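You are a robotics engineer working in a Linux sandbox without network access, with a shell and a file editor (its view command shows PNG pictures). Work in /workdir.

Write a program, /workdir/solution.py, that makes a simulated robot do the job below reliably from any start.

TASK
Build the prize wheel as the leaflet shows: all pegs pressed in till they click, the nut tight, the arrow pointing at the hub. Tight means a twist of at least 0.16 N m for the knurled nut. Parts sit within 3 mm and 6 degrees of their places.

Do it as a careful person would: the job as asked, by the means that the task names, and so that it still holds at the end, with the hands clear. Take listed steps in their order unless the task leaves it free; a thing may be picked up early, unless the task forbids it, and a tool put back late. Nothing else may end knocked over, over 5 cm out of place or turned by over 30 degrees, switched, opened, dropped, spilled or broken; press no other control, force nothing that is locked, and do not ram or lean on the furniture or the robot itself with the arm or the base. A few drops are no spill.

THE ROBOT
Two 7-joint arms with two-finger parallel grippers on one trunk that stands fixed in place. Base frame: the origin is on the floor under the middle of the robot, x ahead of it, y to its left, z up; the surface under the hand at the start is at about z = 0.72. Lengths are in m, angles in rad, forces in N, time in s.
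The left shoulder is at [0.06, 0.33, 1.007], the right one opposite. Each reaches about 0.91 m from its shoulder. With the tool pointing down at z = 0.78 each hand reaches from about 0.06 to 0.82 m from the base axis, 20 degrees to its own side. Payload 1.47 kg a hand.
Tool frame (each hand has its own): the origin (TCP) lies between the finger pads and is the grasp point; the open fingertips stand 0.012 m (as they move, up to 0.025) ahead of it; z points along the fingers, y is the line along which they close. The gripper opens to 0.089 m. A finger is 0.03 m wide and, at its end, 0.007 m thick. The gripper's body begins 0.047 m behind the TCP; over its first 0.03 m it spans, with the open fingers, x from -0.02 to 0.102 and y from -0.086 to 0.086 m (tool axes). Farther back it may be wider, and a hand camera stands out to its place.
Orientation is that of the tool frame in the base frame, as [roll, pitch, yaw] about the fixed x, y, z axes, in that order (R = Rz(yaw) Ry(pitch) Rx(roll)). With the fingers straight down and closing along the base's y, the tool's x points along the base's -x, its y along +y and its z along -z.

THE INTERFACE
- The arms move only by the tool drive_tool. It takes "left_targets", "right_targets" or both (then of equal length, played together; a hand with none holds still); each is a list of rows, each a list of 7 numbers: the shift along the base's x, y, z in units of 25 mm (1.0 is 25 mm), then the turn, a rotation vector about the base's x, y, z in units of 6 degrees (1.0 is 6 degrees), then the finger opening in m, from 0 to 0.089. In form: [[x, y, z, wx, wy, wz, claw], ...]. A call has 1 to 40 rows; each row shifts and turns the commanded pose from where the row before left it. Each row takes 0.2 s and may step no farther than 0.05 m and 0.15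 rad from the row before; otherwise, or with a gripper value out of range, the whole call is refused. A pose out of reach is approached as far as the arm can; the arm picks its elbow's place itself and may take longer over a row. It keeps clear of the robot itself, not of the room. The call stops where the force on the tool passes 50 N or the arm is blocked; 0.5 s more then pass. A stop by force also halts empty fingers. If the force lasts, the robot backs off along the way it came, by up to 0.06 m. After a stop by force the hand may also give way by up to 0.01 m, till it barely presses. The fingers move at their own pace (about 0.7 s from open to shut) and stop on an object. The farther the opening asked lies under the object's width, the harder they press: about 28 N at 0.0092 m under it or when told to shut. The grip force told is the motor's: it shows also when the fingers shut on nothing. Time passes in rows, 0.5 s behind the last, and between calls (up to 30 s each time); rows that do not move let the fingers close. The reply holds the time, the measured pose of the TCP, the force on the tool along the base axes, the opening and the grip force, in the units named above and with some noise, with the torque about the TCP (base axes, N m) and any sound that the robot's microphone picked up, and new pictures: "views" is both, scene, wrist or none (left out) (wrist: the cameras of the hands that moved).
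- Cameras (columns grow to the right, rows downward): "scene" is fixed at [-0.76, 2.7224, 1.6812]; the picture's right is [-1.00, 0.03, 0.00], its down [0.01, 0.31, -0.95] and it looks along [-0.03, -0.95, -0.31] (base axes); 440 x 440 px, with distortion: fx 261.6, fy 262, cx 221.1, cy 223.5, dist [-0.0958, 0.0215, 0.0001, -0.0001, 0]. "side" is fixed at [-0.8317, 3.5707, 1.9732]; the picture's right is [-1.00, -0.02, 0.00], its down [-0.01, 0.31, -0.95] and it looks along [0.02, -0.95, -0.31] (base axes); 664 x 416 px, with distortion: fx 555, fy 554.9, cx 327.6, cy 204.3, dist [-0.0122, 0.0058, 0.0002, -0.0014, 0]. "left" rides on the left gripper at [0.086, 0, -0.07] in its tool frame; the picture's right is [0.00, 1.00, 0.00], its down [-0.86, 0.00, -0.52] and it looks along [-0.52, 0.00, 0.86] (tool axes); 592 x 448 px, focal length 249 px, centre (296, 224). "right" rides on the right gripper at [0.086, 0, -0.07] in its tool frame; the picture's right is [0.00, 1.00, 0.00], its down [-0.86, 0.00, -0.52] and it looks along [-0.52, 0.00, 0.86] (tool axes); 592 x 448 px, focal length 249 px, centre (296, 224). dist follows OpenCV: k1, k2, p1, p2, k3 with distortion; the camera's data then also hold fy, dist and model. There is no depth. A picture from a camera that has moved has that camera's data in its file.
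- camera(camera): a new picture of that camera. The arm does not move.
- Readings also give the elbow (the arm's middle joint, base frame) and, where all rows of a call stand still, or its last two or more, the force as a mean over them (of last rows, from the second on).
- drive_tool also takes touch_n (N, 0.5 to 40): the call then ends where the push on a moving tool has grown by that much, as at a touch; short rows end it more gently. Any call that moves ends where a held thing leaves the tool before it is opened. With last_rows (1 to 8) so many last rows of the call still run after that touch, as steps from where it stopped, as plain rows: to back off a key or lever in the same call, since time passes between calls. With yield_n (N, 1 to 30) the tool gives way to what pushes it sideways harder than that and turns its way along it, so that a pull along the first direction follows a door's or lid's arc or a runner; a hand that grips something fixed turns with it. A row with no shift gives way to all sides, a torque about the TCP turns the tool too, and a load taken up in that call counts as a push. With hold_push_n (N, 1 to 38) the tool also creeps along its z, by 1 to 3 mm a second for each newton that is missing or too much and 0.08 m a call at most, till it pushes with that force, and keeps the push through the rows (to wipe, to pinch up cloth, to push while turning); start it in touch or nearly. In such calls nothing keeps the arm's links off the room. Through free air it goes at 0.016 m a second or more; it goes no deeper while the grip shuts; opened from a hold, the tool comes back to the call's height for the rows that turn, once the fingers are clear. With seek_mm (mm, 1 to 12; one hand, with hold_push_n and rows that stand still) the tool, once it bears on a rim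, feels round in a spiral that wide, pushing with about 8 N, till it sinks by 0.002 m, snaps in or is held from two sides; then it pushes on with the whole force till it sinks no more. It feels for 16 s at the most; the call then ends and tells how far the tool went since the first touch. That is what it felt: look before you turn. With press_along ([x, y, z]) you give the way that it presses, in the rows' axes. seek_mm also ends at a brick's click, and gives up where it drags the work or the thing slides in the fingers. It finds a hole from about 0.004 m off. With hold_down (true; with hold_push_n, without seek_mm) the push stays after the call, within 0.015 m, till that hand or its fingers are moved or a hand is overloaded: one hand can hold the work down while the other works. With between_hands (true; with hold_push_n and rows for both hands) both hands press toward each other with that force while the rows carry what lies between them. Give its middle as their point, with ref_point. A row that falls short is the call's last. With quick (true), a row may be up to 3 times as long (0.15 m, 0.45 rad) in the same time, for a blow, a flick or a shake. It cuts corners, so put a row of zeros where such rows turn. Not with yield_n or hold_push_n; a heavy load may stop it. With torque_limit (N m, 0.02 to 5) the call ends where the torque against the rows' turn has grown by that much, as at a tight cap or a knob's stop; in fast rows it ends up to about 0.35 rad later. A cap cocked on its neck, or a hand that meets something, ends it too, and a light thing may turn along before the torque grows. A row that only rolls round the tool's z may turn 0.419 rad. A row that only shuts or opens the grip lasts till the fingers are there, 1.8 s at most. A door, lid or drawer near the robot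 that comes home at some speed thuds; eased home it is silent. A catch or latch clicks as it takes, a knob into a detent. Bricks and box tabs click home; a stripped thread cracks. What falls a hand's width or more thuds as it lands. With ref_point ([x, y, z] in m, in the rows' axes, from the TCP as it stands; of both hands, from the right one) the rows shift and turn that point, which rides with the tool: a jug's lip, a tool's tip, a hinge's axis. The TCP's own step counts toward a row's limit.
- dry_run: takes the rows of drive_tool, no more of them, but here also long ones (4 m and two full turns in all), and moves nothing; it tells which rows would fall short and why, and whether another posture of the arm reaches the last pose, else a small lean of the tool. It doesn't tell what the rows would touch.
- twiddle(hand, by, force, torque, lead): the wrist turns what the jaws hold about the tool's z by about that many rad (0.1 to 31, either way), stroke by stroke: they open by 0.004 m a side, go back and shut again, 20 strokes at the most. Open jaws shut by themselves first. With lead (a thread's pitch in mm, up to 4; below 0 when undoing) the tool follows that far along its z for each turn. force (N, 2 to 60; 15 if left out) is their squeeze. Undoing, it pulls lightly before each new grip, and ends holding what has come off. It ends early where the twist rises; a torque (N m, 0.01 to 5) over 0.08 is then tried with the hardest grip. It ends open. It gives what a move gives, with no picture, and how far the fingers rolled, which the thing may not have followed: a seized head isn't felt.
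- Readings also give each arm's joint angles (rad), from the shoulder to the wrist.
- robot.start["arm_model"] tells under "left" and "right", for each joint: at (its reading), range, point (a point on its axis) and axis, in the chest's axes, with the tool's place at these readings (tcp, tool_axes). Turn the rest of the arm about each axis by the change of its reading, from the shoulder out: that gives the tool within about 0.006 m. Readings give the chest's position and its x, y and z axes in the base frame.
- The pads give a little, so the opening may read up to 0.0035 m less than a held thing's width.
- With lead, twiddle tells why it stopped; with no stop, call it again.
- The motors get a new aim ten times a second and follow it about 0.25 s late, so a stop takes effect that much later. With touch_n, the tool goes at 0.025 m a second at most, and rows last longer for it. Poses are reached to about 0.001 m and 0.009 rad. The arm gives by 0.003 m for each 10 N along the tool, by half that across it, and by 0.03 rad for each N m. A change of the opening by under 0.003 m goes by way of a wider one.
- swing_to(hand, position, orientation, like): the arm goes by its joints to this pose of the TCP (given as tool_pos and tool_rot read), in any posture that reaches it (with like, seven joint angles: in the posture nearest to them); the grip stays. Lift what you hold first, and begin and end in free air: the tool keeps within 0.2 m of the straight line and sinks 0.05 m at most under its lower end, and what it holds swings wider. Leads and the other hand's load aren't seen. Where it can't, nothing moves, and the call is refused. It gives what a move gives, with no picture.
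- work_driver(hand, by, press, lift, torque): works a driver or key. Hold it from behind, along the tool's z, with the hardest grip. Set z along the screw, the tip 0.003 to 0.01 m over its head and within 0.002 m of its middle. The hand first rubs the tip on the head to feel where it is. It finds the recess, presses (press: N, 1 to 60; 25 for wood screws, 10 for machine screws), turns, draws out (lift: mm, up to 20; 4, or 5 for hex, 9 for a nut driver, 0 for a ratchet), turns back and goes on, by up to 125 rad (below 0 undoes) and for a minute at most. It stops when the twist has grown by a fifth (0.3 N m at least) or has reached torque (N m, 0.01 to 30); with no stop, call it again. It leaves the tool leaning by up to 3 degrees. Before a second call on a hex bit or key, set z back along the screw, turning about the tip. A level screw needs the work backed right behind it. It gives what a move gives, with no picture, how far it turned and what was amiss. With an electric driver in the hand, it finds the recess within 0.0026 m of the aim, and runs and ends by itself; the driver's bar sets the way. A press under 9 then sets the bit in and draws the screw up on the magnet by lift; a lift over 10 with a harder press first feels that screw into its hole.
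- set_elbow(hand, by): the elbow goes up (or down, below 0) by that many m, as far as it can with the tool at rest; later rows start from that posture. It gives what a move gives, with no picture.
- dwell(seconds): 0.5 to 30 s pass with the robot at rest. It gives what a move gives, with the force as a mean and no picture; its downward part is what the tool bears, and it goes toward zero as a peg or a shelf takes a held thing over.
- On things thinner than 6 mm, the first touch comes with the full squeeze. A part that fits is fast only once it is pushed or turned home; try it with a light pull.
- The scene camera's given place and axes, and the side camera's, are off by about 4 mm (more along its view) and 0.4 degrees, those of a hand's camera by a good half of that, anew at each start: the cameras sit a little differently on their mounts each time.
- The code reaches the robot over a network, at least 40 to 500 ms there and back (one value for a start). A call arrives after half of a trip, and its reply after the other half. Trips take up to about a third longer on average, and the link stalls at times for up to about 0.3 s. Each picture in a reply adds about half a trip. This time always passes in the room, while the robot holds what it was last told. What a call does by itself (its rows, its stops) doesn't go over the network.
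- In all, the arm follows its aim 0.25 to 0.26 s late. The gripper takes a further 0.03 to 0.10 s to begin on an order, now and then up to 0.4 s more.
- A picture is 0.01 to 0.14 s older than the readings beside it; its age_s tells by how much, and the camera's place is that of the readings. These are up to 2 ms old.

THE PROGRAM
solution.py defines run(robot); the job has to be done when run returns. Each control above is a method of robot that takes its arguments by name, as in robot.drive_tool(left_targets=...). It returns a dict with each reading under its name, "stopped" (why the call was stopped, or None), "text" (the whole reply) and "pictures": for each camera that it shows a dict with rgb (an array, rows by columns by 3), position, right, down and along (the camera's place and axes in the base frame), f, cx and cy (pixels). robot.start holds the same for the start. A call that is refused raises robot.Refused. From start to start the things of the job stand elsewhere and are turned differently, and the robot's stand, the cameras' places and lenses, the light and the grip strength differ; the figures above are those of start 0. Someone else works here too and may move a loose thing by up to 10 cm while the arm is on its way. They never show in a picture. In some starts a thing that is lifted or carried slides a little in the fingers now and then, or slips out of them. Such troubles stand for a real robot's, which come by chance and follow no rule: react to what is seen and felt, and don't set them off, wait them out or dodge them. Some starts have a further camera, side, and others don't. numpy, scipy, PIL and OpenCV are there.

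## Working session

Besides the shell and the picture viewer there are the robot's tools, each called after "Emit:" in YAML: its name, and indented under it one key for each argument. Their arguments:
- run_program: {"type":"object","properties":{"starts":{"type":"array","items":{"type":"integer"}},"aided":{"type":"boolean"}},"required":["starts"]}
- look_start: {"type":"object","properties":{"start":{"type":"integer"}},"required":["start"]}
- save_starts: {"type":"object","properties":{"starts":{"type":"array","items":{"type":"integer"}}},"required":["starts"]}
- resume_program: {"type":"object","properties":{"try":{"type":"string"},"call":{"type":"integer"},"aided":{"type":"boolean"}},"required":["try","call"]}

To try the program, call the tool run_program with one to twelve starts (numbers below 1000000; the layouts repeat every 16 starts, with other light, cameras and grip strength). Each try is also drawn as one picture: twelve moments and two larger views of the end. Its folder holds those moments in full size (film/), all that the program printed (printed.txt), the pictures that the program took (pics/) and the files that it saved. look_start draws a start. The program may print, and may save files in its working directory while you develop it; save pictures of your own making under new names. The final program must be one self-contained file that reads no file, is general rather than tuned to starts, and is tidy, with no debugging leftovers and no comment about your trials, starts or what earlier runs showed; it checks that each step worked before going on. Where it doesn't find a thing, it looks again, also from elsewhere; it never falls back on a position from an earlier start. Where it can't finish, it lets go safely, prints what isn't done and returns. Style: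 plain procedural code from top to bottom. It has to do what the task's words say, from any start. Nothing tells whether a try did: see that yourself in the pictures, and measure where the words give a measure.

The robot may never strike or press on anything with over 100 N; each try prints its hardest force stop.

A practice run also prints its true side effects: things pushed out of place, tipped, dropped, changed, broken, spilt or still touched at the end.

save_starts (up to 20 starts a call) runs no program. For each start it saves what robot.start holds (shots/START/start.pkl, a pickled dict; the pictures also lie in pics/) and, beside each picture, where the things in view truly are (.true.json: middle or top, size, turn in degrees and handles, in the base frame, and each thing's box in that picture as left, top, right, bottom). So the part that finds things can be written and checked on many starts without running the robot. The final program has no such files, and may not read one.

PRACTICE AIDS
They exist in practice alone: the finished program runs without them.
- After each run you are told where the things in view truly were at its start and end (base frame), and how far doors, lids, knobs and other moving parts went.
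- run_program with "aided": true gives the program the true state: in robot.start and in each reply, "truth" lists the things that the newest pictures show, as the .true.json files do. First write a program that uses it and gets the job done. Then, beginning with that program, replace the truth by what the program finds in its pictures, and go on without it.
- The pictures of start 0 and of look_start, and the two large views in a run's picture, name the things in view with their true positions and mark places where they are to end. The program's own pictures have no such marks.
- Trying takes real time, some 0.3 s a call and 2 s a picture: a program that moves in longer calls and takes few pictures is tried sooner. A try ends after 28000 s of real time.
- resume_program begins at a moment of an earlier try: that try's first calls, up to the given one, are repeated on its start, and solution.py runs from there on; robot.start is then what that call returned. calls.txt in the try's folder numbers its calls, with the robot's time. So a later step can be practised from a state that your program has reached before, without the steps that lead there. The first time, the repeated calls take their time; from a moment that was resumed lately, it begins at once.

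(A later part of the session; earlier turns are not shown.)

```bash
cd /workdir && cat src/c_find.py src/d_plan.py
```

```text
# ---------------------------------------------------------------- finding the parts

CELL = 0.001
MAP_CORNER, MAP_SIZE = np.array([0.2, -0.8]), (900, 1600)
COLOURS = {"peg": 0, "arrow": 1, "bush": 2, "nut": 3, "post": 3, "wheel": 4, "base": 5}
LARGE = ("board", "base", "wheel")
PART_COUNT = {"wheel": 1, "post": 1, "arrow": 1, "bush": 1, "nut": 1, "peg": 8}


def grid(*ranges):
    return np.stack(np.meshgrid(*ranges, indexing="ij"), -1).reshape(-1, len(ranges))


def ramp(values, nought, one):
    return ((values - nought) / (one - nought)).clip(0, 1)


def inner_points(model, count=60):
    points = np.random.default_rng(0).uniform(model["corners"].min(0), model["corners"].max(0), (40 * count, 3))
    depth = [(points @ body["planes"][:, :3].T + body["planes"][:, 3]).max(1) for body in model["solids"]]
    return points[np.min(depth, 0) < -0.0005][:count]


def attitudes(leans, headings, rolls=(0,)):
    return [about("z", heading) @ about("y", lean) @ about("x", roll)
            for lean in leans for heading in headings for roll in rolls]


INNER = {kind: inner_points(SHAPES[kind]) for kind in PART_COUNT}
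WASHER_ATTITUDES = [np.eye(3)] + attitudes((25, 50, 85), range(0, 360, 30))
ATTITUDES = {
    "peg": [np.eye(3)] + attitudes((30, 60, 90, 110), range(0, 360, 20)),
    "bush": WASHER_ATTITUDES,
    "nut": WASHER_ATTITUDES,
    "post": attitudes((0,), (0, 30, 60)) + attitudes((45, 70, 90, 110), range(0, 360, 15)),
    "arrow": attitudes((-25, 0, 20), range(0, 360, 15), (0, 90, 180, 270)) + attitudes((-90,), range(0, 360, 30)),
}


def cells(points):
    index = ((points[..., :2] - MAP_CORNER) / CELL + 0.5).astype(int)
    return index[..., 0].clip(0, MAP_SIZE[0] - 1), index[..., 1].clip(0, MAP_SIZE[1] - 1)


def height_map(scene):
    """How high the table and these things reach, for each square mm."""
    heights = np.full(MAP_SIZE, job["board"]["pose"][2, 3] - 0.012, np.float32)
    for item in scene:
        for body in item["shape"]["solids"]:
            rows, columns = cells(carry(item["pose"], body["corners"]))
            window = heights[rows.min():rows.max() + 1, columns.min():columns.max() + 1]
            covered = np.zeros(window.shape, np.uint8)
            cv2.fillConvexPoly(covered, cv2.convexHull(np.c_[columns - columns.min(), rows - rows.min()].astype(np.int32)), 1)
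            normals = body["planes"][:, :3] @ item["pose"][:3, :3].T
            offsets = body["planes"][:, 3] - normals @ item["pose"][:3, 3]
            roof = normals[:, 2] > 0.05
            spots = (np.argwhere(covered) + (rows.min(), columns.min())) * CELL + MAP_CORNER
            top = ((-offsets[roof] - spots @ normals[roof, :2].T) / normals[roof, 2]).min(1)
            window[covered > 0] = np.maximum(window[covered > 0], top)
    return heights


def colours_of(view):
    """How well each pixel's colour suits each kind of thing. The board's brown is the measure for light and cast."""
    if "colours" not in view:
        board = np.array([1.17, 1.0, 0.88]) * np.median(view["image"])
        if "board" in job:
            spots = carry(job["board"]["pose"], grid(np.arange(-0.16, 0.165, 0.01), np.arange(-0.37, 0.375, 0.01), [0.001]))
            camera = camera_of(view)
            seen = in_sight(job["board"], spots, view, camera, everything())
            if seen.sum() > 30:
                shades = sample(view["image"], project(view, camera, spots[seen])[0])
                shades = shades[np.argsort(shades.sum(1))]
                job["brown"][view["hand"]] = np.median(shades[len(shades) // 5:len(shades) * 3 // 5], 0)
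            board = job["brown"].get(view["hand"], board)
        ratio = (view["image"] + 4) / (board.astype(np.float32) + 4)
        red, blue = np.log(ratio[..., 0] / ratio[..., 1]), np.log(ratio[..., 2] / ratio[..., 1])
        light, cold = np.log(ratio.mean(2)), blue - red
        view["colours"] = [
            ramp(4 * red + 1.6 * blue - light, 0.5, 0.9) * ramp(light, 0, -0.3) * ramp(np.abs(blue + 0.1), 0.45, 0.3)
            * ramp(red, 0.55, 0.42),
            ramp(red + 0.3 * light + 0.15 * blue, 0.12, 0.22) * ramp(red, 0.12, 0.2) * ramp(blue, 0.1, 0),
            np.maximum(ramp(blue, -0.3, -0.45) * ramp(red + 0.3 * blue, 0.2, 0.1), 0.7 * ramp(light, 0.6, 0.75)),
            ramp(cold, 0.04, 0.14) * ramp(cold, 0.7, 0.5),
            np.maximum(ramp(np.abs(red), 0.22, 0.35) * ramp(red - blue + 0.5, -0.1, 0.1), ramp(blue, -0.35, -0.5)),
            ramp(cold, 0.35, 0.55) * ramp(blue, 0.1, 0.25)]
    return view["colours"]


def colour_vote(kind, points, views):
    """How well the views agree on the kind's colour at these points, and how many of them see each point."""
    total, count = np.zeros(points.shape[:-1]), np.zeros(points.shape[:-1])
    for view in views:
        pixels, local = project(view, camera_of(view), points)
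        seen = sample(view["free"], pixels) * ramp(length(local), 0.6, 0.45) * (local[..., 2] > 0.02)
        total += seen * sample(colours_of(view)[COLOURS[kind]], pixels)
        count += seen
    return total / np.maximum(count, 1e-6), count


def colour_match(item, views, scene):
    """The share of the item's visible body that has its colour, and the share that is in sight."""
    points, total, count = carry(item["pose"], INNER[item["kind"]]), 0.0, 0
    for view in views:
        camera = camera_of(view)
        seen = in_sight(item, points, view, camera, scene)
        total += sample(colours_of(view)[COLOURS[item["kind"]]], project(view, camera, points[seen])[0]).sum()
        count += seen.sum()
    return total / max(count, 1), count / len(points)


def everything():
    return [job["board"], job["base"]] + job["parts"]


def parts_of(kind):
    return [item for item in job["parts"] if item["kind"] == kind]


def fitted(*kinds):
    return [item for item in job["parts"] if item["fitted"] and item["kind"] in kinds]


def views_on(point, views):
    """The views that show this point from near enough."""
    showing = []
    for view in views:
        pixels, local = project(view, camera_of(view), point)
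        if local[2] > 0.03 and length(local) < 0.52 and sample(view["inside"], pixels) > 0.5:
            showing.append(view)
    return showing


def find_base(views):
    """A rough pose of the base, from its blue plate, or None."""
    rows, columns = np.arange(0.2, 1.1, 0.004), np.arange(-0.7, 0.7, 0.004)
    spots, evidence, count = grid(rows, columns, [0.752]), 0, 0
    for view in views:
        pixels, local = project(view, camera_of(view), spots)
        seen = sample(view["free"], pixels) * (local[:, 2] > 0.02)
        colour = np.max([colours_of(view)[COLOURS[kind]] for kind in ["base"] + ["wheel"] * bool(fitted("wheel"))], 0)
        evidence, count = evidence + seen * (2 * sample(colour, pixels) - 1), count + seen
    evidence = (evidence / np.maximum(count, 1)).reshape(len(rows), -1).astype(np.float32)
    best, found = 0.5, None
    offsets = grid(*[np.arange(-50, 51) * 0.004] * 2, [0])
    for heading in range(-30, 31, 2):
        beyond = (np.abs(offsets @ about("z", heading))[:, :2] - (0.1225, 0.1)).max(1)
        plate, border = beyond < 0, (beyond > 0) & (beyond < 0.03)
        pattern = (plate / plate.sum() - border / border.sum()).reshape(101, 101) / 2
        score = cv2.filter2D(evidence, -1, pattern.astype(np.float32), borderType=cv2.BORDER_CONSTANT)
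        if score.max() > best:
            best, found = score.max(), frame(spots[score.argmax()], about("z", heading))
    return found if found is None else found @ frame((0.0225, 0, -0.02))


def ground_map(scene):
    """The heights on which a loose part can rest, the floors of the holders included."""
    ground, board = height_map([item for item in scene if item["kind"] in LARGE]), job["board"]["pose"]
    for (x, y), size in [(spot, 5) for spot in HOLDERS] + [(POST_HOLDER, 11)]:
        hollow = grid(*[np.arange(-size, size + 0.1, 0.5)] * 2, [0]) + (x, y, 0)
        ground[cells(carry(board, hollow / 1000))] = board[2, 3]
    return ground


def depth_in_ground(item, ground):
    """How far the part would have to rise to rest on the ground; below zero if it floats."""
    corners = carry(item["pose"], item["shape"]["corners"])
    beside = corners[:, None] + np.vstack([ring(0.002, 0, count=4), np.zeros(3)])
    under = ground[cells(beside)]
    return max((under.min(1) - corners[:, 2]).max(), min((under.max(1) - corners[:, 2]).max(), 0))


def settle(item, views, scene, ground):
    """Sets a part that stands nearly upright exactly so, on what is under it."""
    if item["kind"] in ("bush", "nut") and item["pose"][2, 2] < 0:
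        item["pose"] = item["pose"] @ frame(rotation=about("x", 180))
    pose = item["pose"]
    if tilt(pose) < {"wheel": 1.5, "arrow": 5}.get(item["kind"], 9):
        lean = np.cross(pose[:3, 2], UP) / np.sinc(np.radians(tilt(pose)) / np.pi)
        level = dict(item, pose=nudged(pose, np.r_[0, 0, 0, lean], middle_of(item)))
        rise = depth_in_ground(level, ground)
        if abs(rise) < 0.006:
            item["pose"] = shifted(level["pose"], UP * rise)
            fit([item], [ON_ITS_FACE], views, (3, 2, 2), scene)


def likeness(item, views, scene):
    """From 0 to 1: how well the views bear out that the part is where it is thought to be."""
    edges, amount = edge_match(item, views, scene)
    colour, sight = colour_match(item, views, scene)
    return edges * min(1, 0.4 + colour) * min(1, sight / min(1.5, 0.4 * len(views) + 0.01), amount / 15)


def best_fit(kind, poses, views, scene, ground):
    """Fits the part from each of these poses and gives the best outcome with its score."""
    outcomes = []
    for pose in poses:
        item = thing(kind, pose)
        fit([item], [ANY_WAY], views, (7, 5, 4, 3, 2), scene)
        settle(item, views, scene, ground)
        misfit = ramp(np.abs(depth_in_ground(item, ground)), 0.002, 0.006)
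        outcomes.append((likeness(item, views, scene) * (1 - 0.35 * misfit), item))
    return max(outcomes, key=lambda outcome: outcome[0])


def likely_poses(kind, seed, views, ground, count):
    """The poses near the seed in which the part, resting on the ground, best fills its colour."""
    model, rotations = SHAPES[kind], np.array(ATTITUDES[kind])
    span = 0.4 * model["radius"] + 0.002
    middles = seed + grid(*[np.linspace(-span, span, 7)] * 2, [0])
    corners = np.einsum("rij,cj->rci", rotations, model["corners"][::1 + len(model["corners"]) // 40] - model["middle"])
    inner = np.einsum("rij,cj->rci", rotations, INNER[kind][:30] - model["middle"])
    middles = np.repeat(middles[None], len(rotations), 0)
    middles[..., 2] = (ground[cells(middles[:, :, None] + corners[:, None])] - corners[:, None, :, 2]).max(2)
    if kind in ("peg", "post"):
        middles = np.concatenate([middles, middles - 0.009 * UP * (rotations[:, None, 2:, 2] > 0.999)], 1)
    score = colour_vote(kind, middles[:, :, None] + inner[:, None], views)[0].mean(2)
    order = np.argsort(-score.max(1) - 0.1 * (rotations[:, 2, 2] > 0.999))[:count]
    return [frame(middles[r, score[r].argmax()] - rotations[r] @ model["middle"], rotations[r]) for r in order]


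def sector_colours(pose, views, radii):
    """The mean colour of each of the wheel's sectors, in steps of 3 degrees."""
    points = carry(pose, np.array([ring(radius, 10, count=120) for radius in radii]) / 1000)
    total, count = np.zeros((120, 3)), np.zeros((120, 1))
    for view in views:
        pixels = project(view, camera_of(view), points)[0]
        seen = sample(view["free"], pixels)[..., None]
        total, count = total + (seen * sample(view["image"], pixels)).sum(0), count + seen.sum(0)
    return total / np.maximum(count, 1e-6) + 4


def turn_wheel_to_pattern(item, views, trusted=0):
    """Turns the wheel's frame so that the red sector with the 1 lies between its first and second hole.

    The colours repeat after half a turn, so the digit is read unless they agree within the trusted number of degrees.
    """
    shades = np.log(sector_colours(item["pose"], views, (28, 34, 40, 82)))
    shades -= shades.mean(1, keepdims=True)
    pattern = np.tile(np.repeat([[2, -1, -1], [0, 0, 0], [-2, 1.5, 0.5], [1, 0.7, -1.7]], 15, 0), (2, 1))
    spin = 3 * max(range(-30, 30), key=lambda steps: (np.roll(shades, -steps, 0) * pattern).sum()) - 1.5
    item["pose"] = item["pose"] @ frame(rotation=about("z", spin))
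    if abs(spin) > trusted:
        digits = sector_colours(item["pose"], views, range(44, 72, 2))[:, 1]
        ink = [digits[k + 3:k + 13].mean() - min(digits[k + 2:k + 4].mean(), digits[k + 12:k + 14].mean()) for k in (0, 60)]
        item["pose"] = item["pose"] @ frame(rotation=about("z", 180 * (ink[0] > ink[1])))


def find_wheel(views, scene):
    rows, columns = np.arange(-0.32, 0.25, 0.004), np.arange(-0.6, 0.6, 0.004)
    beyond = length(grid(*[np.arange(-30, 31) * 0.004] * 2)).reshape(61, 61)
    disc, border = (beyond > 0.02) & (beyond < 0.088), (beyond > 0.095) & (beyond < 0.12)
    pattern, outcomes = (disc / disc.sum() - border / border.sum()).astype(np.float32), []
    for height in (0.002, 0.012, 0.027, 0.042, 0.06):
        spots = carry(job["board"]["pose"], grid(rows, columns, [height]))
        vote, count = colour_vote("wheel", spots, views)
        score = cv2.filter2D((vote ** 2 * (count > 1.2)).reshape(len(rows), -1).astype(np.float32), -1, pattern)
        if score.max() > 0.25:
            item = thing("wheel", frame(spots[score.argmax()] - 0.01 * UP))
            near = views_on(middle_of(item), views)
            fit([item], [(0.02, 0.02, 0.02, 0.3, 0.3, FIXED)], near, (16, 12, 9, 6, 4), scene)
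            turn_wheel_to_pattern(item, near)
            fit([item], [ANY_WAY], near, (5, 4, 3, 2), scene)
            outcomes.append((edge_match(item, near, scene)[0], item, near))
    score, item, near = max(outcomes, key=lambda outcome: outcome[0], default=(0, None, None))
    if score < 0.5:
        return []
    turn_wheel_to_pattern(item, near)
    fit([item], [ANY_WAY], near, (4, 3, 2), scene)
    settle(item, near, scene, ground_map(scene))
    return [item]


def seeds_for(kind, views, ground):
    """Spots on the table with the kind's colour, each with a rank; a patch of about the part's size ranks highest."""
    rows, columns = np.arange(-0.24, 0.24, 0.002), np.arange(-0.62, 0.62, 0.002)
    local = grid(rows, columns, [0])
    spots, seeds, ranks = carry(job["board"]["pose"], local), [], []
    spots[:, 2] = cv2.dilate(ground, np.ones((5, 5)))[cells(spots)]
    usual = 1 - 0.5 * ((local[:, 0] < -0.215) | (local[:, 0] > 0.18) | (spots[:, 2] > job["board"]["pose"][2, 3] + 0.0205))
    spots[:, 2] = cv2.morphologyEx(ground, cv2.MORPH_OPEN, np.ones((35, 35)))[cells(spots)]
    for heights in {"peg": [(0.006,), (0.015, 0.028)], "post": [(0.009,), (0.025, 0.05)]}.get(kind, [(0.007,)]):
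        votes = [colour_vote(kind, spots + UP * height, views) for height in heights]
        vote = np.mean([share * ramp(count, 1.2, 2.2) for share, count in votes], 0).reshape(len(rows), -1)
< truncated lines 287-341 >
...25, 0.076, 0.247
FINGER_ROOM = 0.006
COST_OF_A_MOVE = 4.0
NO_WAY = 1000.0


def grasps_on(centre, basis, width, half_a, half_b, contact, lows, pitches):
    """Grasps across two opposite sides. In the plane of the pads, b is the part's upright and a the way the tool leans.

    The fingertips are set so that they keep off a floor under b, and off one under a as well where they have to.
    """
    touched = grid(np.arange(-contact, contact + 0.5), np.arange(-half_b, half_b + 0.1, 0.5))
    grasps = []
    for pitch in pitches:
        sin, cos = np.sin(np.radians(pitch)), np.cos(np.radians(pitch))
        for a in {round(1.7 - half_a + 15 * cos, 1)} | ({0.0} if pitch <= 30 else set()):
            for low in lows:
                b = low + 15 * sin
                offsets = touched - (a, b)
                held = touched[(np.abs(offsets @ (cos, -sin)) < 14.5) & (np.abs(offsets @ (sin, cos) - 20) < 18.5)]
                span = length(np.ptp(held, axis=0)) if len(held) else 0
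                if span >= 4.5 and (pitch >= 20 or a == 0):
                    for flip in (0, 180):
                        tip = frame(np.array([a, 0, b]) / 1000, about("y", pitch) @ FINGERS_DOWN @ about("z", flip))
                        pose = frame(np.array(centre) / 1000, basis) @ tip @ frame(-UP * fingertip(width / 1000))
                        grasps.append((pose, width / 1000, (6 / min(span, 16)) ** 2 + 0.3 * (a / 10) ** 2))
    return grasps


def grasp_table(grasps):
    poses, widths, costs = zip(*grasps)
    return dict(poses=np.array(poses), widths=np.array(widths), costs=np.array(costs))


SLIGHT, STEEP = (0, 4, 8, 12, 16, 20), (25, 30, 35, 40, 45, 50, 60, 75, 90)
GRASPS = {
    "peg": grasp_table(grasps_on((0, 0, 20), np.eye(3), 12.4, 6.2, 11, 0, (-17, -14, -10, -6, 0), SLIGHT + STEEP)),
    "bush": grasp_table(grasps_on((0, 0, 0), np.eye(3), 27, 4, 6, 0, (-15, -10, -3.7, -1.5), SLIGHT + STEEP)),
    "nut": grasp_table(grasps_on((0, 0, 0), np.eye(3), 29.4, 4, 7, 0, (-15, -10, -4.5, -2), SLIGHT + STEEP)),
    "wheel": grasp_table(grasps_on((0, 0, 22), about("z", 7.5), 35, 18, 10, 0, (-8,), SLIGHT[:4])),
    "post": grasp_table(grasps_on((0, 0, 40), np.eye(3), 18, 9, 22, 9, (-15, -4, 6), SLIGHT + STEEP)),
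    "arrow": grasp_table(
        grasps_on((0, 0, 7), np.eye(3), 22, 11, 7, 11, (-5, -2), SLIGHT + STEEP[:6])
        + grasps_on((0, 0, 7), about("z", 180), 22, 11, 7, 11, (-5, -2), SLIGHT[1:])
        + grasps_on((0, 0, 7), about("x", 180), 22, 11, 7, 11, (-5,), (0,) + STEEP[2:6])
        + grasps_on((0, 0, 7), about("x", 90), 14, 11, 11, 11, (-8,), (0,) + STEEP[2:6])
        + grasps_on((0, 0, 7), about("x", -90), 14, 11, 11, 11, (-8,), (0,) + STEEP[2:6])),
}
ROUND = np.array([frame(rotation=about("z", angle)) for angle in range(0, 360, 15)])
EITHER_FACE = np.vstack([ROUND, ROUND @ frame(rotation=about("x", 180))])
SYMMETRIES = {"peg": ROUND, "bush": EITHER_FACE, "nut": EITHER_FACE, "wheel": ROUND, "post": ROUND[::6], "arrow": ROUND[:1]}
MOST_LEAN = {"peg": 17, "bush": 21, "nut": 1.5, "wheel": 9, "post": 17, "arrow": 17}


def skin(solids, spacing):
    """Points all over these bodies' surfaces, about so far apart."""
    points = []
    for body in solids:
        corners = body["corners"]
        for triangle in corners[ConvexHull(corners).simplices]:
            count = int(length(triangle - np.roll(triangle, 1, 0)).max() / spacing * 2) + 1
            shares = grid(*[np.linspace(0, 1, count + 1)] * 2)
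            shares = shares[shares.sum(1) < 1.001]
            points.append(np.c_[shares, 1 - shares.sum(1)] @ triangle)
    points = np.vstack([body["corners"] for body in solids] + points)
    return points[np.unique((points / spacing).round(), axis=0, return_index=True)[1]]


@cache
def gripper_points(width):
    """Points on the fingers, from shut on this width to a little open, and on the rest of the hand."""
    half, tip, far = width * 500, fingertip(width) * 1000, (width / 2 + FINGER_ROOM) * 1000
    fingers = np.array([(x, side * y, tip - back) for x in np.linspace(-15, 15, 5) for side in (1, -1)
                        for back in (0, 6, 13, 20, 30, 40) for y in (half + 0.5, far + 7 + back / 4)]) / 1000
    rest = finger_solids(width + 2 * FINGER_ROOM)[1::2] + [
        box(55, 102, -45, 45, -120, -47), box(-40, 60, -55, 55, -150, -85), lathe([(50, -150), (50, -290)], count=8)]
    return fingers, skin(rest, 0.022)


def leaflet_zone():
    """The room kept free for the leaflet that stands behind the board."""
    zone = shape([solid(rect(180, 450, -340, 340, -12), rect(268, 450, -340, 340, 265))], spacing=100)
    return dict(kind="leaflet", shape=zone, pose=job["board"]["pose"])


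def widened(heights, reach):
    return cv2.dilate(heights, cv2.getStructuringElement(cv2.MORPH_ELLIPSE, (2 * reach + 1,) * 2))


def obstacle_maps(without):
    """The height map without this part, with everything widened by 1, 3, 6 and 12 mm."""
    maps = [height_map([item for item in everything() if item is not without] + [leaflet_zone()])]
    for reach in (1, 2, 3, 6):
        maps.append(widened(maps[-1], reach))
    return maps[1:]


def clearance(tools, points, heights):
    """For each tool pose, how far these points of the tool stay above the heights."""
    least = []
    for batch in np.array_split(tools.astype(np.float32), len(tools) // 1000 + 1):
        world = points.astype(np.float32) @ batch[:, :3, :3].transpose(0, 2, 1) + batch[:, None, :3, 3]
        least.append((world[..., 2] - heights[cells(world)]).min(1))
    return np.concatenate(least)


def crowding(tools, width, maps):
    """A cost for how near the hand comes to other things."""
    fingers, rest = gripper_points(width)
    cost = np.full(len(tools), NO_WAY)
    clear = np.flatnonzero(clearance(tools, fingers, maps[0]) > 0.0012)
    clear = clear[clearance(tools[clear], rest, maps[3]) > 0.003]
    cost[clear] = 3.0
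    for heights, level in ((maps[1], 0.8), (maps[2], 0.2), (maps[3], 0.0)):
        clear = clear[clearance(tools[clear], fingers, heights) > 0.0012]
        cost[clear] = level
    return cost


def dot(a, b):
    return (a * b).sum(-1)


def unit(vectors):
    return vectors / length(vectors)[..., None].clip(1e-9)


def strain(hand, tools):
    """A cost for how near the arm, elbow up, is to the end of its reach or of its wrist's range."""
    place, across, along = tools[..., :3, 3] - SHOULDERS[hand], tools[..., :3, 0], tools[..., :3, 2]
    offset = outward = unit(place * (1, 1, 0))
    for _ in range(4):
        wrist = place - WRIST_TO_TCP * along - WRIST_SET * offset
        span, level = length(wrist), unit(wrist * (1, 1, 0))
        bend = np.arccos(((FOREARM ** 2 + span ** 2 - UPPER_ARM ** 2) / (2 * FOREARM * span)).clip(-1, 1))
        slope = (np.arcsin(wrist[..., 2] / span) - bend - ELBOW_SET)[..., None]
        forearm = level * np.cos(slope) + UP * np.sin(slope)
        offset = unit(forearm - along * dot(forearm, along)[..., None])
    under = level * np.sin(slope) - UP * np.cos(slope)
    twist = np.degrees(np.abs(np.arctan2(dot(along, np.cross(UP, level)), dot(along, under))))
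    flex = np.degrees(np.arccos(dot(forearm, along).clip(-1, 1)))
    roll = np.degrees(np.arccos(dot(offset, across).clip(-1, 1)))
    upright = across - (along - UP) * (across[..., 2] / (along[..., 2] - 1).clip(max=-1e-6))[..., None]
    roll = np.maximum(roll, np.degrees(np.arccos(dot(outward, upright).clip(-1, 1))))
    lifted = length(wrist + 0.06 * UP)
    cost = 3 * ramp(span, 0.615, 0.64) ** 2 + 0.5 * ramp(roll, 100, 150) + ramp(flex, 35, 20) + ramp(twist, 60, 95)
    possible = (span < 0.64) & (lifted < 0.646) & (span > 0.24) & (roll < 150) & (flex > 20) & (flex < 140) & (twist < 95)
    return np.where(possible, cost, NO_WAY)


def grasp_costs(kind, poses, grasps, maps, most_lean=None):
    """The cost of having the part at each pose, by pose, hand, symmetry and grasp. Fitting a part allows less lean."""
    tools = np.asarray(poses)[:, None, None] @ SYMMETRIES[kind][:, None] @ grasps["poses"]
    lean = np.degrees(np.arccos(-tools[..., 2, 2].clip(-1, 1)))
    askew = np.degrees(np.arcsin(np.abs(tools[..., 2, 1]).clip(0, 1)))
    cost = (lean / (10 if most_lean else 45)) ** 2 + (askew / 10) ** 2 + grasps["costs"] / 2
    worth = np.nonzero((lean <= (most_lean or 61)) & (askew < (30 if kind in ("arrow", "post") else 9)))
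    costs = np.full((len(tools), 2) + tools.shape[1:3], NO_WAY)
    tools, widths = tools[worth], grasps["widths"][worth[2]]
    strains, crowded = np.array([strain(hand, tools) for hand in HANDS]), np.full(len(tools), NO_WAY)
    for width in set(widths):
        chosen = (widths == width) & (strains.min(0) < NO_WAY)
        crowded[chosen] = crowding(tools[chosen], width, maps)
    for k in range(2):
        costs[worth[0], k, worth[1], worth[2]] = cost[worth] + strains[k] + crowded
    return costs


def best_turn(kind, costs):
    """Costs by pose, hand and grasp. Only the wheel shows how it is turned, so there each turn is a grasp of its own."""
    return costs.reshape(len(costs), 2, -1) if kind == "wheel" else costs.min(2)


def free_spots(maps, radius):
    """Spots on the board, well apart, with nothing within this radius."""
    board, spots = job["board"]["pose"], []
    around = np.vstack([ring(r, 0, count=int(300 * r) + 1) for r in np.arange(0, radius, 0.012)])
    local = grid(np.arange(-0.135, 0.1, 0.01), np.arange(-0.34, 0.35, 0.01), [0])
    for spot in carry(board, local[np.argsort(length(local - (-0.17, 0, 0)))]):
        flat = np.abs(maps[2][cells(spot + around)] - board[2, 3]).max() < 0.001
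        if flat and all(length(spot - other) > 0.07 for other in spots):
            spots.append(spot)
    return spots[:10]


def resting_places(kind, maps):
    """Where the part can be set down on its way: the pose it is let go in, the pose it then has, and how deep it goes in."""
    board, places = job["board"]["pose"], []
    headings = range(0, 360, 30)
    rotations = {"peg": attitudes((90,), headings), "wheel": attitudes((0,), headings[::2]),
                 "post": attitudes((0,), headings[:3]) + attitudes((90,), headings),
                 "arrow": attitudes((0, -90), headings)}.get(kind, [np.eye(3)] + attitudes((45,), headings))
    corners, middle = SHAPES[kind]["corners"], SHAPES[kind]["middle"]
    for spot in free_spots(maps, SHAPES[kind]["radius"] + 0.004):
        for rotation in rotations:
            poses = [frame(spot - turned @ middle * (1, 1, 0) - UP * (corners @ turned[2]).min(), turned)
                     for turned in (rotation, np.eye(3) if kind in ("bush", "nut") else rotation)]
            places.append((*poses, 0.0))
    for x, y in HOLDERS if kind == "peg" else ():
        pose = board @ frame((x / 1000, y / 1000, 0.002))
        if maps[2][cells(pose[:3, 3])] < board[2, 3] + 0.009:
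            places.append((pose, shifted(pose, -0.002 * UP), 0.006))
    return places


def whims(item, size):
    """Random extra costs for a part that has given trouble, so that the next attempt differs."""
    return job["dice"].random(size) * min(job["troubles"].get(item["kind"], 0), 4) * 0.7


def plan_move(item, seat):
    """The next move of a loose part on the cheapest way to its seat, or None if there is no way."""
    kind, maps = item["kind"], obstacle_maps(item)
    picks = grasp_costs(kind, [item["pose"]], GRASPS[kind], maps)
    picks += whims(item, picks.shape[1:]) + np.array([0.3 * (hand != job["hand"]) for hand in HANDS])[:, None, None]
    first = best_turn(kind, picks)[0]
    final = best_turn(kind, grasp_costs(kind, [seat], GRASPS[kind], maps, MOST_LEAN[kind]))
    places, onward = [(seat, seat, None)], final
    if (first + final[0]).min() > COST_OF_A_MOVE + 1:
        places += resting_places(kind, maps)
    if len(places) > 1:
        down, up = [np.concatenate([best_turn(kind, grasp_costs(kind, [place[k] for place in places[n:n + 20]], GRASPS[kind], maps))
                                    for n in range(1, len(places), 20)]) for k in (0, 1)]
        for _ in range(3):
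            rest = (up + onward.min(0)).min((1, 2)) + COST_OF_A_MOVE
            onward = np.concatenate([final, down + rest[:, None, None]])
    total = first + onward.min(0)
    if total.min() >= NO_WAY:
        return None
    side, index = np.unravel_index(total.argmin(), total.shape)
    hand, (goal, after, depth) = HANDS[side], places[onward[:, side, index].argmin()]
    if kind == "wheel":
        symmetry, index = divmod(index, len(GRASPS[kind]["widths"]))
    else:
        tools = item["pose"] @ SYMMETRIES[kind] @ GRASPS[kind]["poses"][index]
        symmetry = (picks[0, side, :, index] + turning(hand, tools)).argmin()
    grasp = SYMMETRIES[kind][symmetry] @ GRASPS[kind]["poses"][index]
    note("plan", kind, hand, "cost", total.min().round(2), "to", "seat" if depth is None else goal[:3, 3].round(3), round(tilt(goal)),
         "lean", round(180 - tilt(item["pose"] @ grasp)), "pitch", round(180 - tilt(grasp)))
    return dict(hand=hand, grasp=grasp, width=GRASPS[kind]["widths"][index], goal=goal, after=after, depth=depth)


def turning(hand, tools):
    """A small cost for how far the hand has to turn to these poses."""
    now = lean_and_heading(hand, tool_pose(hand), True)[1]
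    return np.array([0.15 * abs(lean_and_heading(hand, tool)[1] - now) if tool[2, 2] < -0.3 else 0 for tool in tools])


def plan_placing(hand, goal, most_lean):
    """The goal, turned as suits the hand best where the held part's symmetry allows it, or None."""
    item = job["held"]
    grasps = grasp_table([(inverse(job["grip"]), job["width"], 0.0)])
    costs = grasp_costs(item["kind"], [goal], grasps, obstacle_maps(item), most_lean)[0, HANDS.index(hand), :, 0]
    goals = goal @ SYMMETRIES[item["kind"]]
    costs = costs + turning(hand, goals @ grasps["poses"][0])
    best = 0 if item["kind"] == "wheel" else costs.argmin()
    return goals[best] if costs[best] < NO_WAY else None


def pair_peg_and_hole(holes, due):
    """The loose peg and the hole among those due that are best done next, with an eye on all that follow."""
    pegs = [item for item in job["parts"] if item["kind"] == "peg" and not item["fitted"]]
    finals = grasp_costs("peg", [peg_seat(hole) for hole in holes], GRASPS["peg"], obstacle_maps(None), MOST_LEAN["peg"]).min(2)
    usable = finals.min((0, 1)) < NO_WAY
    grasps = {key: values[usable] for key, values in GRASPS["peg"].items()}
    extra = np.array([0.3 * (hand != job["hand"]) for hand in HANDS])[:, None]
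    costs = np.array([(grasp_costs("peg", [peg["pose"]], grasps, obstacle_maps(peg)).min(2) + finals[..., usable] + extra)
                      .min((1, 2), initial=NO_WAY) + whims(peg, 1) for peg in pegs])
    costs = np.minimum(costs, 20 + 5 * np.isin(holes, due))
    pairs = [(costs[p, h] + 100 * (holes[h] not in due), p, h) for p, h in zip(*linear_sum_assignment(costs - 100 * np.isin(holes, due)))]
    _, p, h = min(pairs)
    return pegs[p], holes[h]
```

```bash
cd /workdir && cat src/e_move.py dev/tail.py dev/build.py dev/brief.sh
```

```text
# ---------------------------------------------------------------- moving the arms

class Setback(Exception):
    """A step didn't work; the table is looked over again and the step tried anew."""


def ask(control, **arguments):
    job["reply"] = getattr(job["robot"], control)(**arguments)
    return job["reply"]


def reading(hand, name):
    return np.float64(job["reply"][f"{hand}_{name}"])


def tool_pose(hand):
    return frame(reading(hand, "tool_pos"), Rotation.from_euler("xyz", reading(hand, "tool_rot")).as_matrix())


def bearing(hand, pose):
    return np.arctan2(pose[1, 3] - SHOULDERS[hand][1], pose[0, 3] - SHOULDERS[hand][0])


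def lean_and_heading(hand, pose, as_it_stands=False):
    """The tool's lean off the vertical, and its turn about it, counted on the side that the wrist can get to."""
    lean = np.cross(-UP, pose[:3, 2]) / np.sinc(1 - tilt(pose) / 180)
    across = turn(-lean) @ pose[:3, 0]
    middle = bearing(hand, pose) + (SIDE[hand] * reading(hand, "joint angles")[6] if as_it_stands else 0)
    return lean, middle + wrap(np.arctan2(across[1], across[0]) - middle)


def drive(hand, steps, **options):
    """Plays these steps, each a shift in m and a turn in rad, at the hand's present opening."""
    rows = [[*map(float, np.r_[step[:3] / 0.025, step[3:] / np.radians(6)]), float(job["gap"][hand])] for step in steps]
    for first in range(0, len(rows), 40):
        reply = ask("drive_tool", **{f"{hand}_targets": rows[first:first + 40]}, views="none", **options)
        job["clicked"] |= any(word in reply["text"] for word in ("snap", "click"))
        if job["held"]:
            job["held"]["pose"] = tool_pose(hand) @ job["grip"]
            check_hold(hand)
        if reply["stopped"]:
            return reply["stopped"]
    return None


def check_hold(hand):
    """Raises a setback if the fingers aren't on the held part any more."""
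    if reading(hand, "finger_gap") < job["width"] - 0.005:
        lose(job["held"])
        raise Setback("the fingers are empty")


def lose(item):
    job["lost_at"] = middle_of(item)
    job["parts"] = [other for other in job["parts"] if other is not item]
    if item is job["held"]:
        job["held"] = None


def set_gap(hand, gap):
    job["gap"][hand] = float(np.clip(gap, 0, WIDE_OPEN))
    drive(hand, [np.zeros(6)])


def difference(pose, goal):
    return np.r_[goal[:3, 3] - pose[:3, 3], rotvec(goal[:3, :3] @ pose[:3, :3].T)]


def step_to(hand, goal, stride=0.02, **options):
    """A short straight move from where the tool is."""
    change = difference(tool_pose(hand), goal)
    count = int(max(length(change[:3]) / stride, length(change[3:]) / 0.1)) + 1
    return drive(hand, [change / count] * count, **options)


def true_up(hand, goal, within):
    """Corrects the tool's pose until it is within this distance of the goal, and tells whether it is about there."""
    for share in (1, 0.7, 0.5):
        change = difference(tool_pose(hand), goal)
        if length(change[:3]) < within and length(change[3:]) < 0.015:
            break
        step_to(hand, nudged(tool_pose(hand), share * change, tool_pose(hand)[:3, 3]))
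    change = difference(tool_pose(hand), goal)
    return length(change[:3]) < within + 0.002 and length(change[3:]) < 0.04


def lower(hand, distance, stride, touch=2.5):
    """Goes down by this distance, or up if it is below zero, and tells whether the hand met something on the way."""
    count = int(abs(distance) / stride) + 1
    return drive(hand, [np.r_[-UP * distance / count, 0, 0, 0]] * count, touch_n=touch)


def poses_between(hand, start, goal, stride, angle):
    (lean0, heading0), (lean1, heading1) = lean_and_heading(hand, start, True), lean_and_heading(hand, goal)
    if length(difference(start, goal)[3:]) < 0.3:
        heading1 = heading0 + wrap(heading1 - heading0)
    count = int(max(length(goal[:3, 3] - start[:3, 3]) / stride, (length(lean1 - lean0) + abs(heading1 - heading0)) / angle)) + 1
    return [frame(start[:3, 3] + share * (goal[:3, 3] - start[:3, 3]),
                  turn(lean0 + share * (lean1 - lean0)) @ turn(UP * (heading0 + share * (heading1 - heading0))) @ FINGERS_DOWN)
            for share in np.linspace(0, 1, count + 1)]


def at_height(pose, height):
    return shifted(pose, UP * max(height - pose[2, 3], 0))


def swing(hand, goal):
    """Goes to the goal by the joints, ending with the elbow up."""
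    side, angle = SIDE[hand], bearing(hand, goal)
    like = [-side * angle, 0.3, 0, 1.7, 0, 1.14, side * (lean_and_heading(hand, goal)[1] - angle)]
    ask("swing_to", hand=hand, position=goal[:3, 3].tolist(), like=[float(joint) for joint in like],
        orientation=Rotation.from_matrix(goal[:3, :3]).as_euler("xyz").tolist())


def straighten_arm(hand):
    """Brings the arm back to its usual posture, high over the near side of the table."""
    now = tool_pose(hand)
    step_to(hand, at_height(now, 0.97), 0.04)
    angle = np.clip(bearing(hand, now), -0.4, 0.4)
    swing(hand, frame(SHOULDERS[hand] + about("z", np.degrees(angle)) @ (0.52, 0, -0.04), turn(UP * angle) @ FINGERS_DOWN))


def fly(hand, goal):
    """Up as far as the things on the way need, across, and down to the goal."""
    start, item = tool_pose(hand), job["held"]
    points = np.vstack(gripper_points(round(max(job["gap"][hand], reading(hand, "finger_gap")), 2)))
    if item:
        points = np.vstack([points, carry(job["grip"], np.vstack([item["shape"]["corners"], item["shape"]["points"][::4]]))])
    way = np.array(poses_between(hand, start, goal, 0.01, 0.08))
    height = (way[:, 2, 3] - clearance(way, points, obstacle_maps(item)[3])).max() + 0.012
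    stops = [start, at_height(start, height), at_height(goal, height), goal]
    stride, angle = (0.04, 0.14) if item else (0.07, 0.3)
    steps = []
    for a, b in zip(stops, stops[1:]):
        if np.abs(a - b).max() > 1e-4:
            upright = length(a[:2, 3] - b[:2, 3]) < 1e-6
            poses = poses_between(hand, a, b, 0.025 if upright else stride, angle)
            steps += [difference(p, q) for p, q in zip(poses, poses[1:])] + [np.zeros(6)]
    stopped = drive(hand, steps, **({} if item else {"quick": True}))
    if stopped:
        raise Setback(stopped)


def travel(hand, goal, within=0.003):
    """Takes the hand through free air to the goal, once the other hand is out of the way."""
    if job["hand"] != hand:
        other, job["hand"] = job["hand"], hand
        if other:
            park(other)
    if abs(reading(hand, "joint angles")[0] + SIDE[hand] * bearing(hand, tool_pose(hand))) > 1.3 and not job["held"]:
        straighten_arm(hand)
    fly(hand, goal)
    if length(difference(tool_pose(hand), goal)[:3]) > 0.02 or not true_up(hand, goal, within):
        straighten_arm(hand)
        fly(hand, goal)
        if not true_up(hand, goal, within):
            raise Setback("the arm didn't get there")


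def parking_place(hand):
    return frame((0.48, 0.56 * SIDE[hand], 0.95), about("z", 20 * SIDE[hand]) @ FINGERS_DOWN)


def park(hand):
    job["gap"][hand] = WIDE_OPEN
    fly(hand, parking_place(hand))


def look(hand):
    picture = job["robot"].camera(camera=hand)["pictures"][hand]
    view = make_view(picture, hand, tool_pose(hand), float(reading(hand, "finger_gap")))
    if job["held"]:
        job["held"]["pose"] = view["tool"] @ job["grip"]
    return view


# ================================================================ debug tail
import pickle as _pickle, traceback as _tb, time as _time, base64 as _b64, zlib as _zlib
_D = dict(n=0, pics=0, log=None)
_KIND = {'arrow pointer': 'arrow', 'brass bush': 'bush', 'knurled nut': 'nut', 'numbered wheel': 'wheel', 'pointer post': 'post', 'wheel peg': 'peg'}
np.set_printoptions(precision=4, suppress=True, linewidth=250)


def note(*words):
    if _D["log"]:
        print(*words, file=_D["log"], flush=True)


_print = print


def print(*a, **k):
    _print(*a, **k)
    if "file" not in k:
        note("PRINT", *a)
        _D["setbacks"] = _D.get("setbacks", 0) + (": " in str(a[0]))


class _Tap:
    def __init__(self, robot):
        self.robot, self.start, self.Refused = robot, robot.start, robot.Refused
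        self.rec = open("record.pkl", "wb")
        self.keep("start", {}, robot.start)

    def keep(self, name, args, reply):
        slim = dict(reply) if isinstance(reply, dict) else reply
        if isinstance(reply, dict):
            slim["pictures"] = {k: dict(p, rgb=cv2.imencode(".png", np.asarray(p["rgb"]))[1]) for k, p in (reply.get("pictures") or {}).items()}
        _pickle.dump((name, args, slim), self.rec)
        self.rec.flush()

    def __getattr__(self, name):
        def call(**args):
            try:
                r = getattr(self.robot, name)(**args)
            except self.Refused as e:
                note("REFUSED", name, e)
                self.keep(name, args, str(e))
                raise
            _D["n"] += 1
            self.keep(name, args, r)
            h = args.get("hand") or args.get("camera") or ("left" if "left_targets" in args else "right")
            extra = {k: v for k, v in r.items() if k not in ("text", "pictures", "truth", "time_s") and not k.startswith(("left_", "right_", "chest", "left joints", "right joints")) and v}
            opts = {k: v for k, v in args.items() if not k.endswith("targets") and k not in ("views", "hand", "camera", "like", "position", "orientation")}
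            note(f"  #{_D['n']} camera {h[0]} pic {_D['pics']}") if name == "camera" else note(f"  #{_D['n']} {r['time_s']:.1f} {name[:5]} {h[0]} {len(args.get(h + '_targets', []))}", opts or "", np.array(r[h + "_tool_pos"]),
                 np.degrees(r[h + "_tool_rot"]).round(1), "F", r[h + "_wrist_force"], "g", r[h + "_finger_gap"], r[h + "_finger_force"], extra or "")
            _D["pics"] += name == "camera"
            if name == "camera" and r.get("truth") and "board" in job:
                out = []
                for t in r["truth"]:
                    k = _KIND.get(t["name"])
                    mine = [i for i in job["parts"] if i["kind"] == k]
                    if mine:
                        mid = lambda i: carry(tool_pose(h) @ job["grip"], i["shape"]["middle"]) if i is job["held"] else middle_of(i)
                        i = min(mine, key=lambda i: length(mid(i) - t["centre"]))
                        d = (mid(i) - t["centre"]) * 1000
                        if i is job["held"] or length(d) > 2.2:
                            out.append(f"{'HELD ' if i is job['held'] else ''}{k} {np.array(t['centre'])} T{t['tilt']} y{t['yaw']} err{d.round(1)}")
                if out:
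                    note("      truth:", "; ".join(out))
            return r
        return call


def _state():
    s = {k: v for k, v in job.items() if k not in ("robot", "reply")}
    items = everything()
    shapes = [i.pop("shape") for i in items]
    data = _pickle.dumps(s)
    for i, sh in zip(items, shapes):
        i["shape"] = sh
    return data


_advance = advance
MAX_SETBACKS, MAX_TIME, SEEK_FIRST = 2, 1300, 1


class _Stop(Exception):
    pass


def advance(kind):
    if _D.get("setbacks", 0) > MAX_SETBACKS or job["reply"]["time_s"] > MAX_TIME:
        raise _Stop()
    note("=====", kind, "call", _D["n"], "cpu", round(_time.process_time()))
    open(f"state{_D['n']}.pkl", "wb").write(_state())
    return _advance(kind)


_run = run


def run(robot):
    _D["log"] = open("log.txt", "w")
    globals()["SEEK_FIRST"] = int(round(robot.start["left_tool_pos"][0] * 1e4)) % 2
    if RESUME:
        def _restore():
            job.update(_pickle.loads(_zlib.decompress(_b64.b64decode(RESUME[1]))))
            for i in everything():
                i["shape"] = SHAPES[i["kind"]]
        _D["n"] = RESUME[0]
        globals().update(locate_board=_restore, first_survey=lambda: None)
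    try:
        _run(_Tap(robot))
    except _Stop:
        print("debug stop")
    except Exception:
        note(_tb.format_exc())
        print(_tb.format_exc()[-400:])
"""build.py clean | debug [run call] [extra.py]"""
import sys,glob,ast,base64,zlib
src=''.join(open(f).read() for f in sorted(glob.glob('/workdir/src/*.py')))
mode=sys.argv[1]
if mode=='clean':
    tree=ast.parse(src); lines=src.split('\n'); drop=set()
    for n in ast.walk(tree):
        if isinstance(n,ast.Expr) and isinstance(n.value,ast.Call) and getattr(n.value.func,'id','')=='note': drop|=set(range(n.lineno-1,n.end_lineno))
        if isinstance(n,ast.FunctionDef) and n.name=='note': drop|=set(range(n.lineno-3,n.end_lineno))
    out='\n'.join(l for i,l in enumerate(lines) if i not in drop)
else:
    res=None; rest=sys.argv[2:]
    if len(rest)>=2 and rest[1].isdigit():
        res=(int(rest[1]),base64.b64encode(zlib.compress(open(f'/workdir/runs/{rest[0]}/state{rest[1]}.pkl','rb').read())).decode()); rest=rest[2:]
    out=src+f'\nRESUME={res!r}\n'+open('/workdir/dev/tail.py').read()+''.join(open(f).read() for f in rest)
compile(out,'solution.py','exec')
open('/workdir/solution.py','w').write(out); print(len(out.split('\n')),'lines')
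#!/bin/bash
# brief.sh run [from-call] [to-call]
awk -v a=${2:-0} -v b=${3:-99999} '/^  #/{n=substr($1,2)+0} n>=a && n<=b' /workdir/runs/$1/log.txt | grep -v '^seed\|^base\|^stock' | cut -c1-${W:-170}
```

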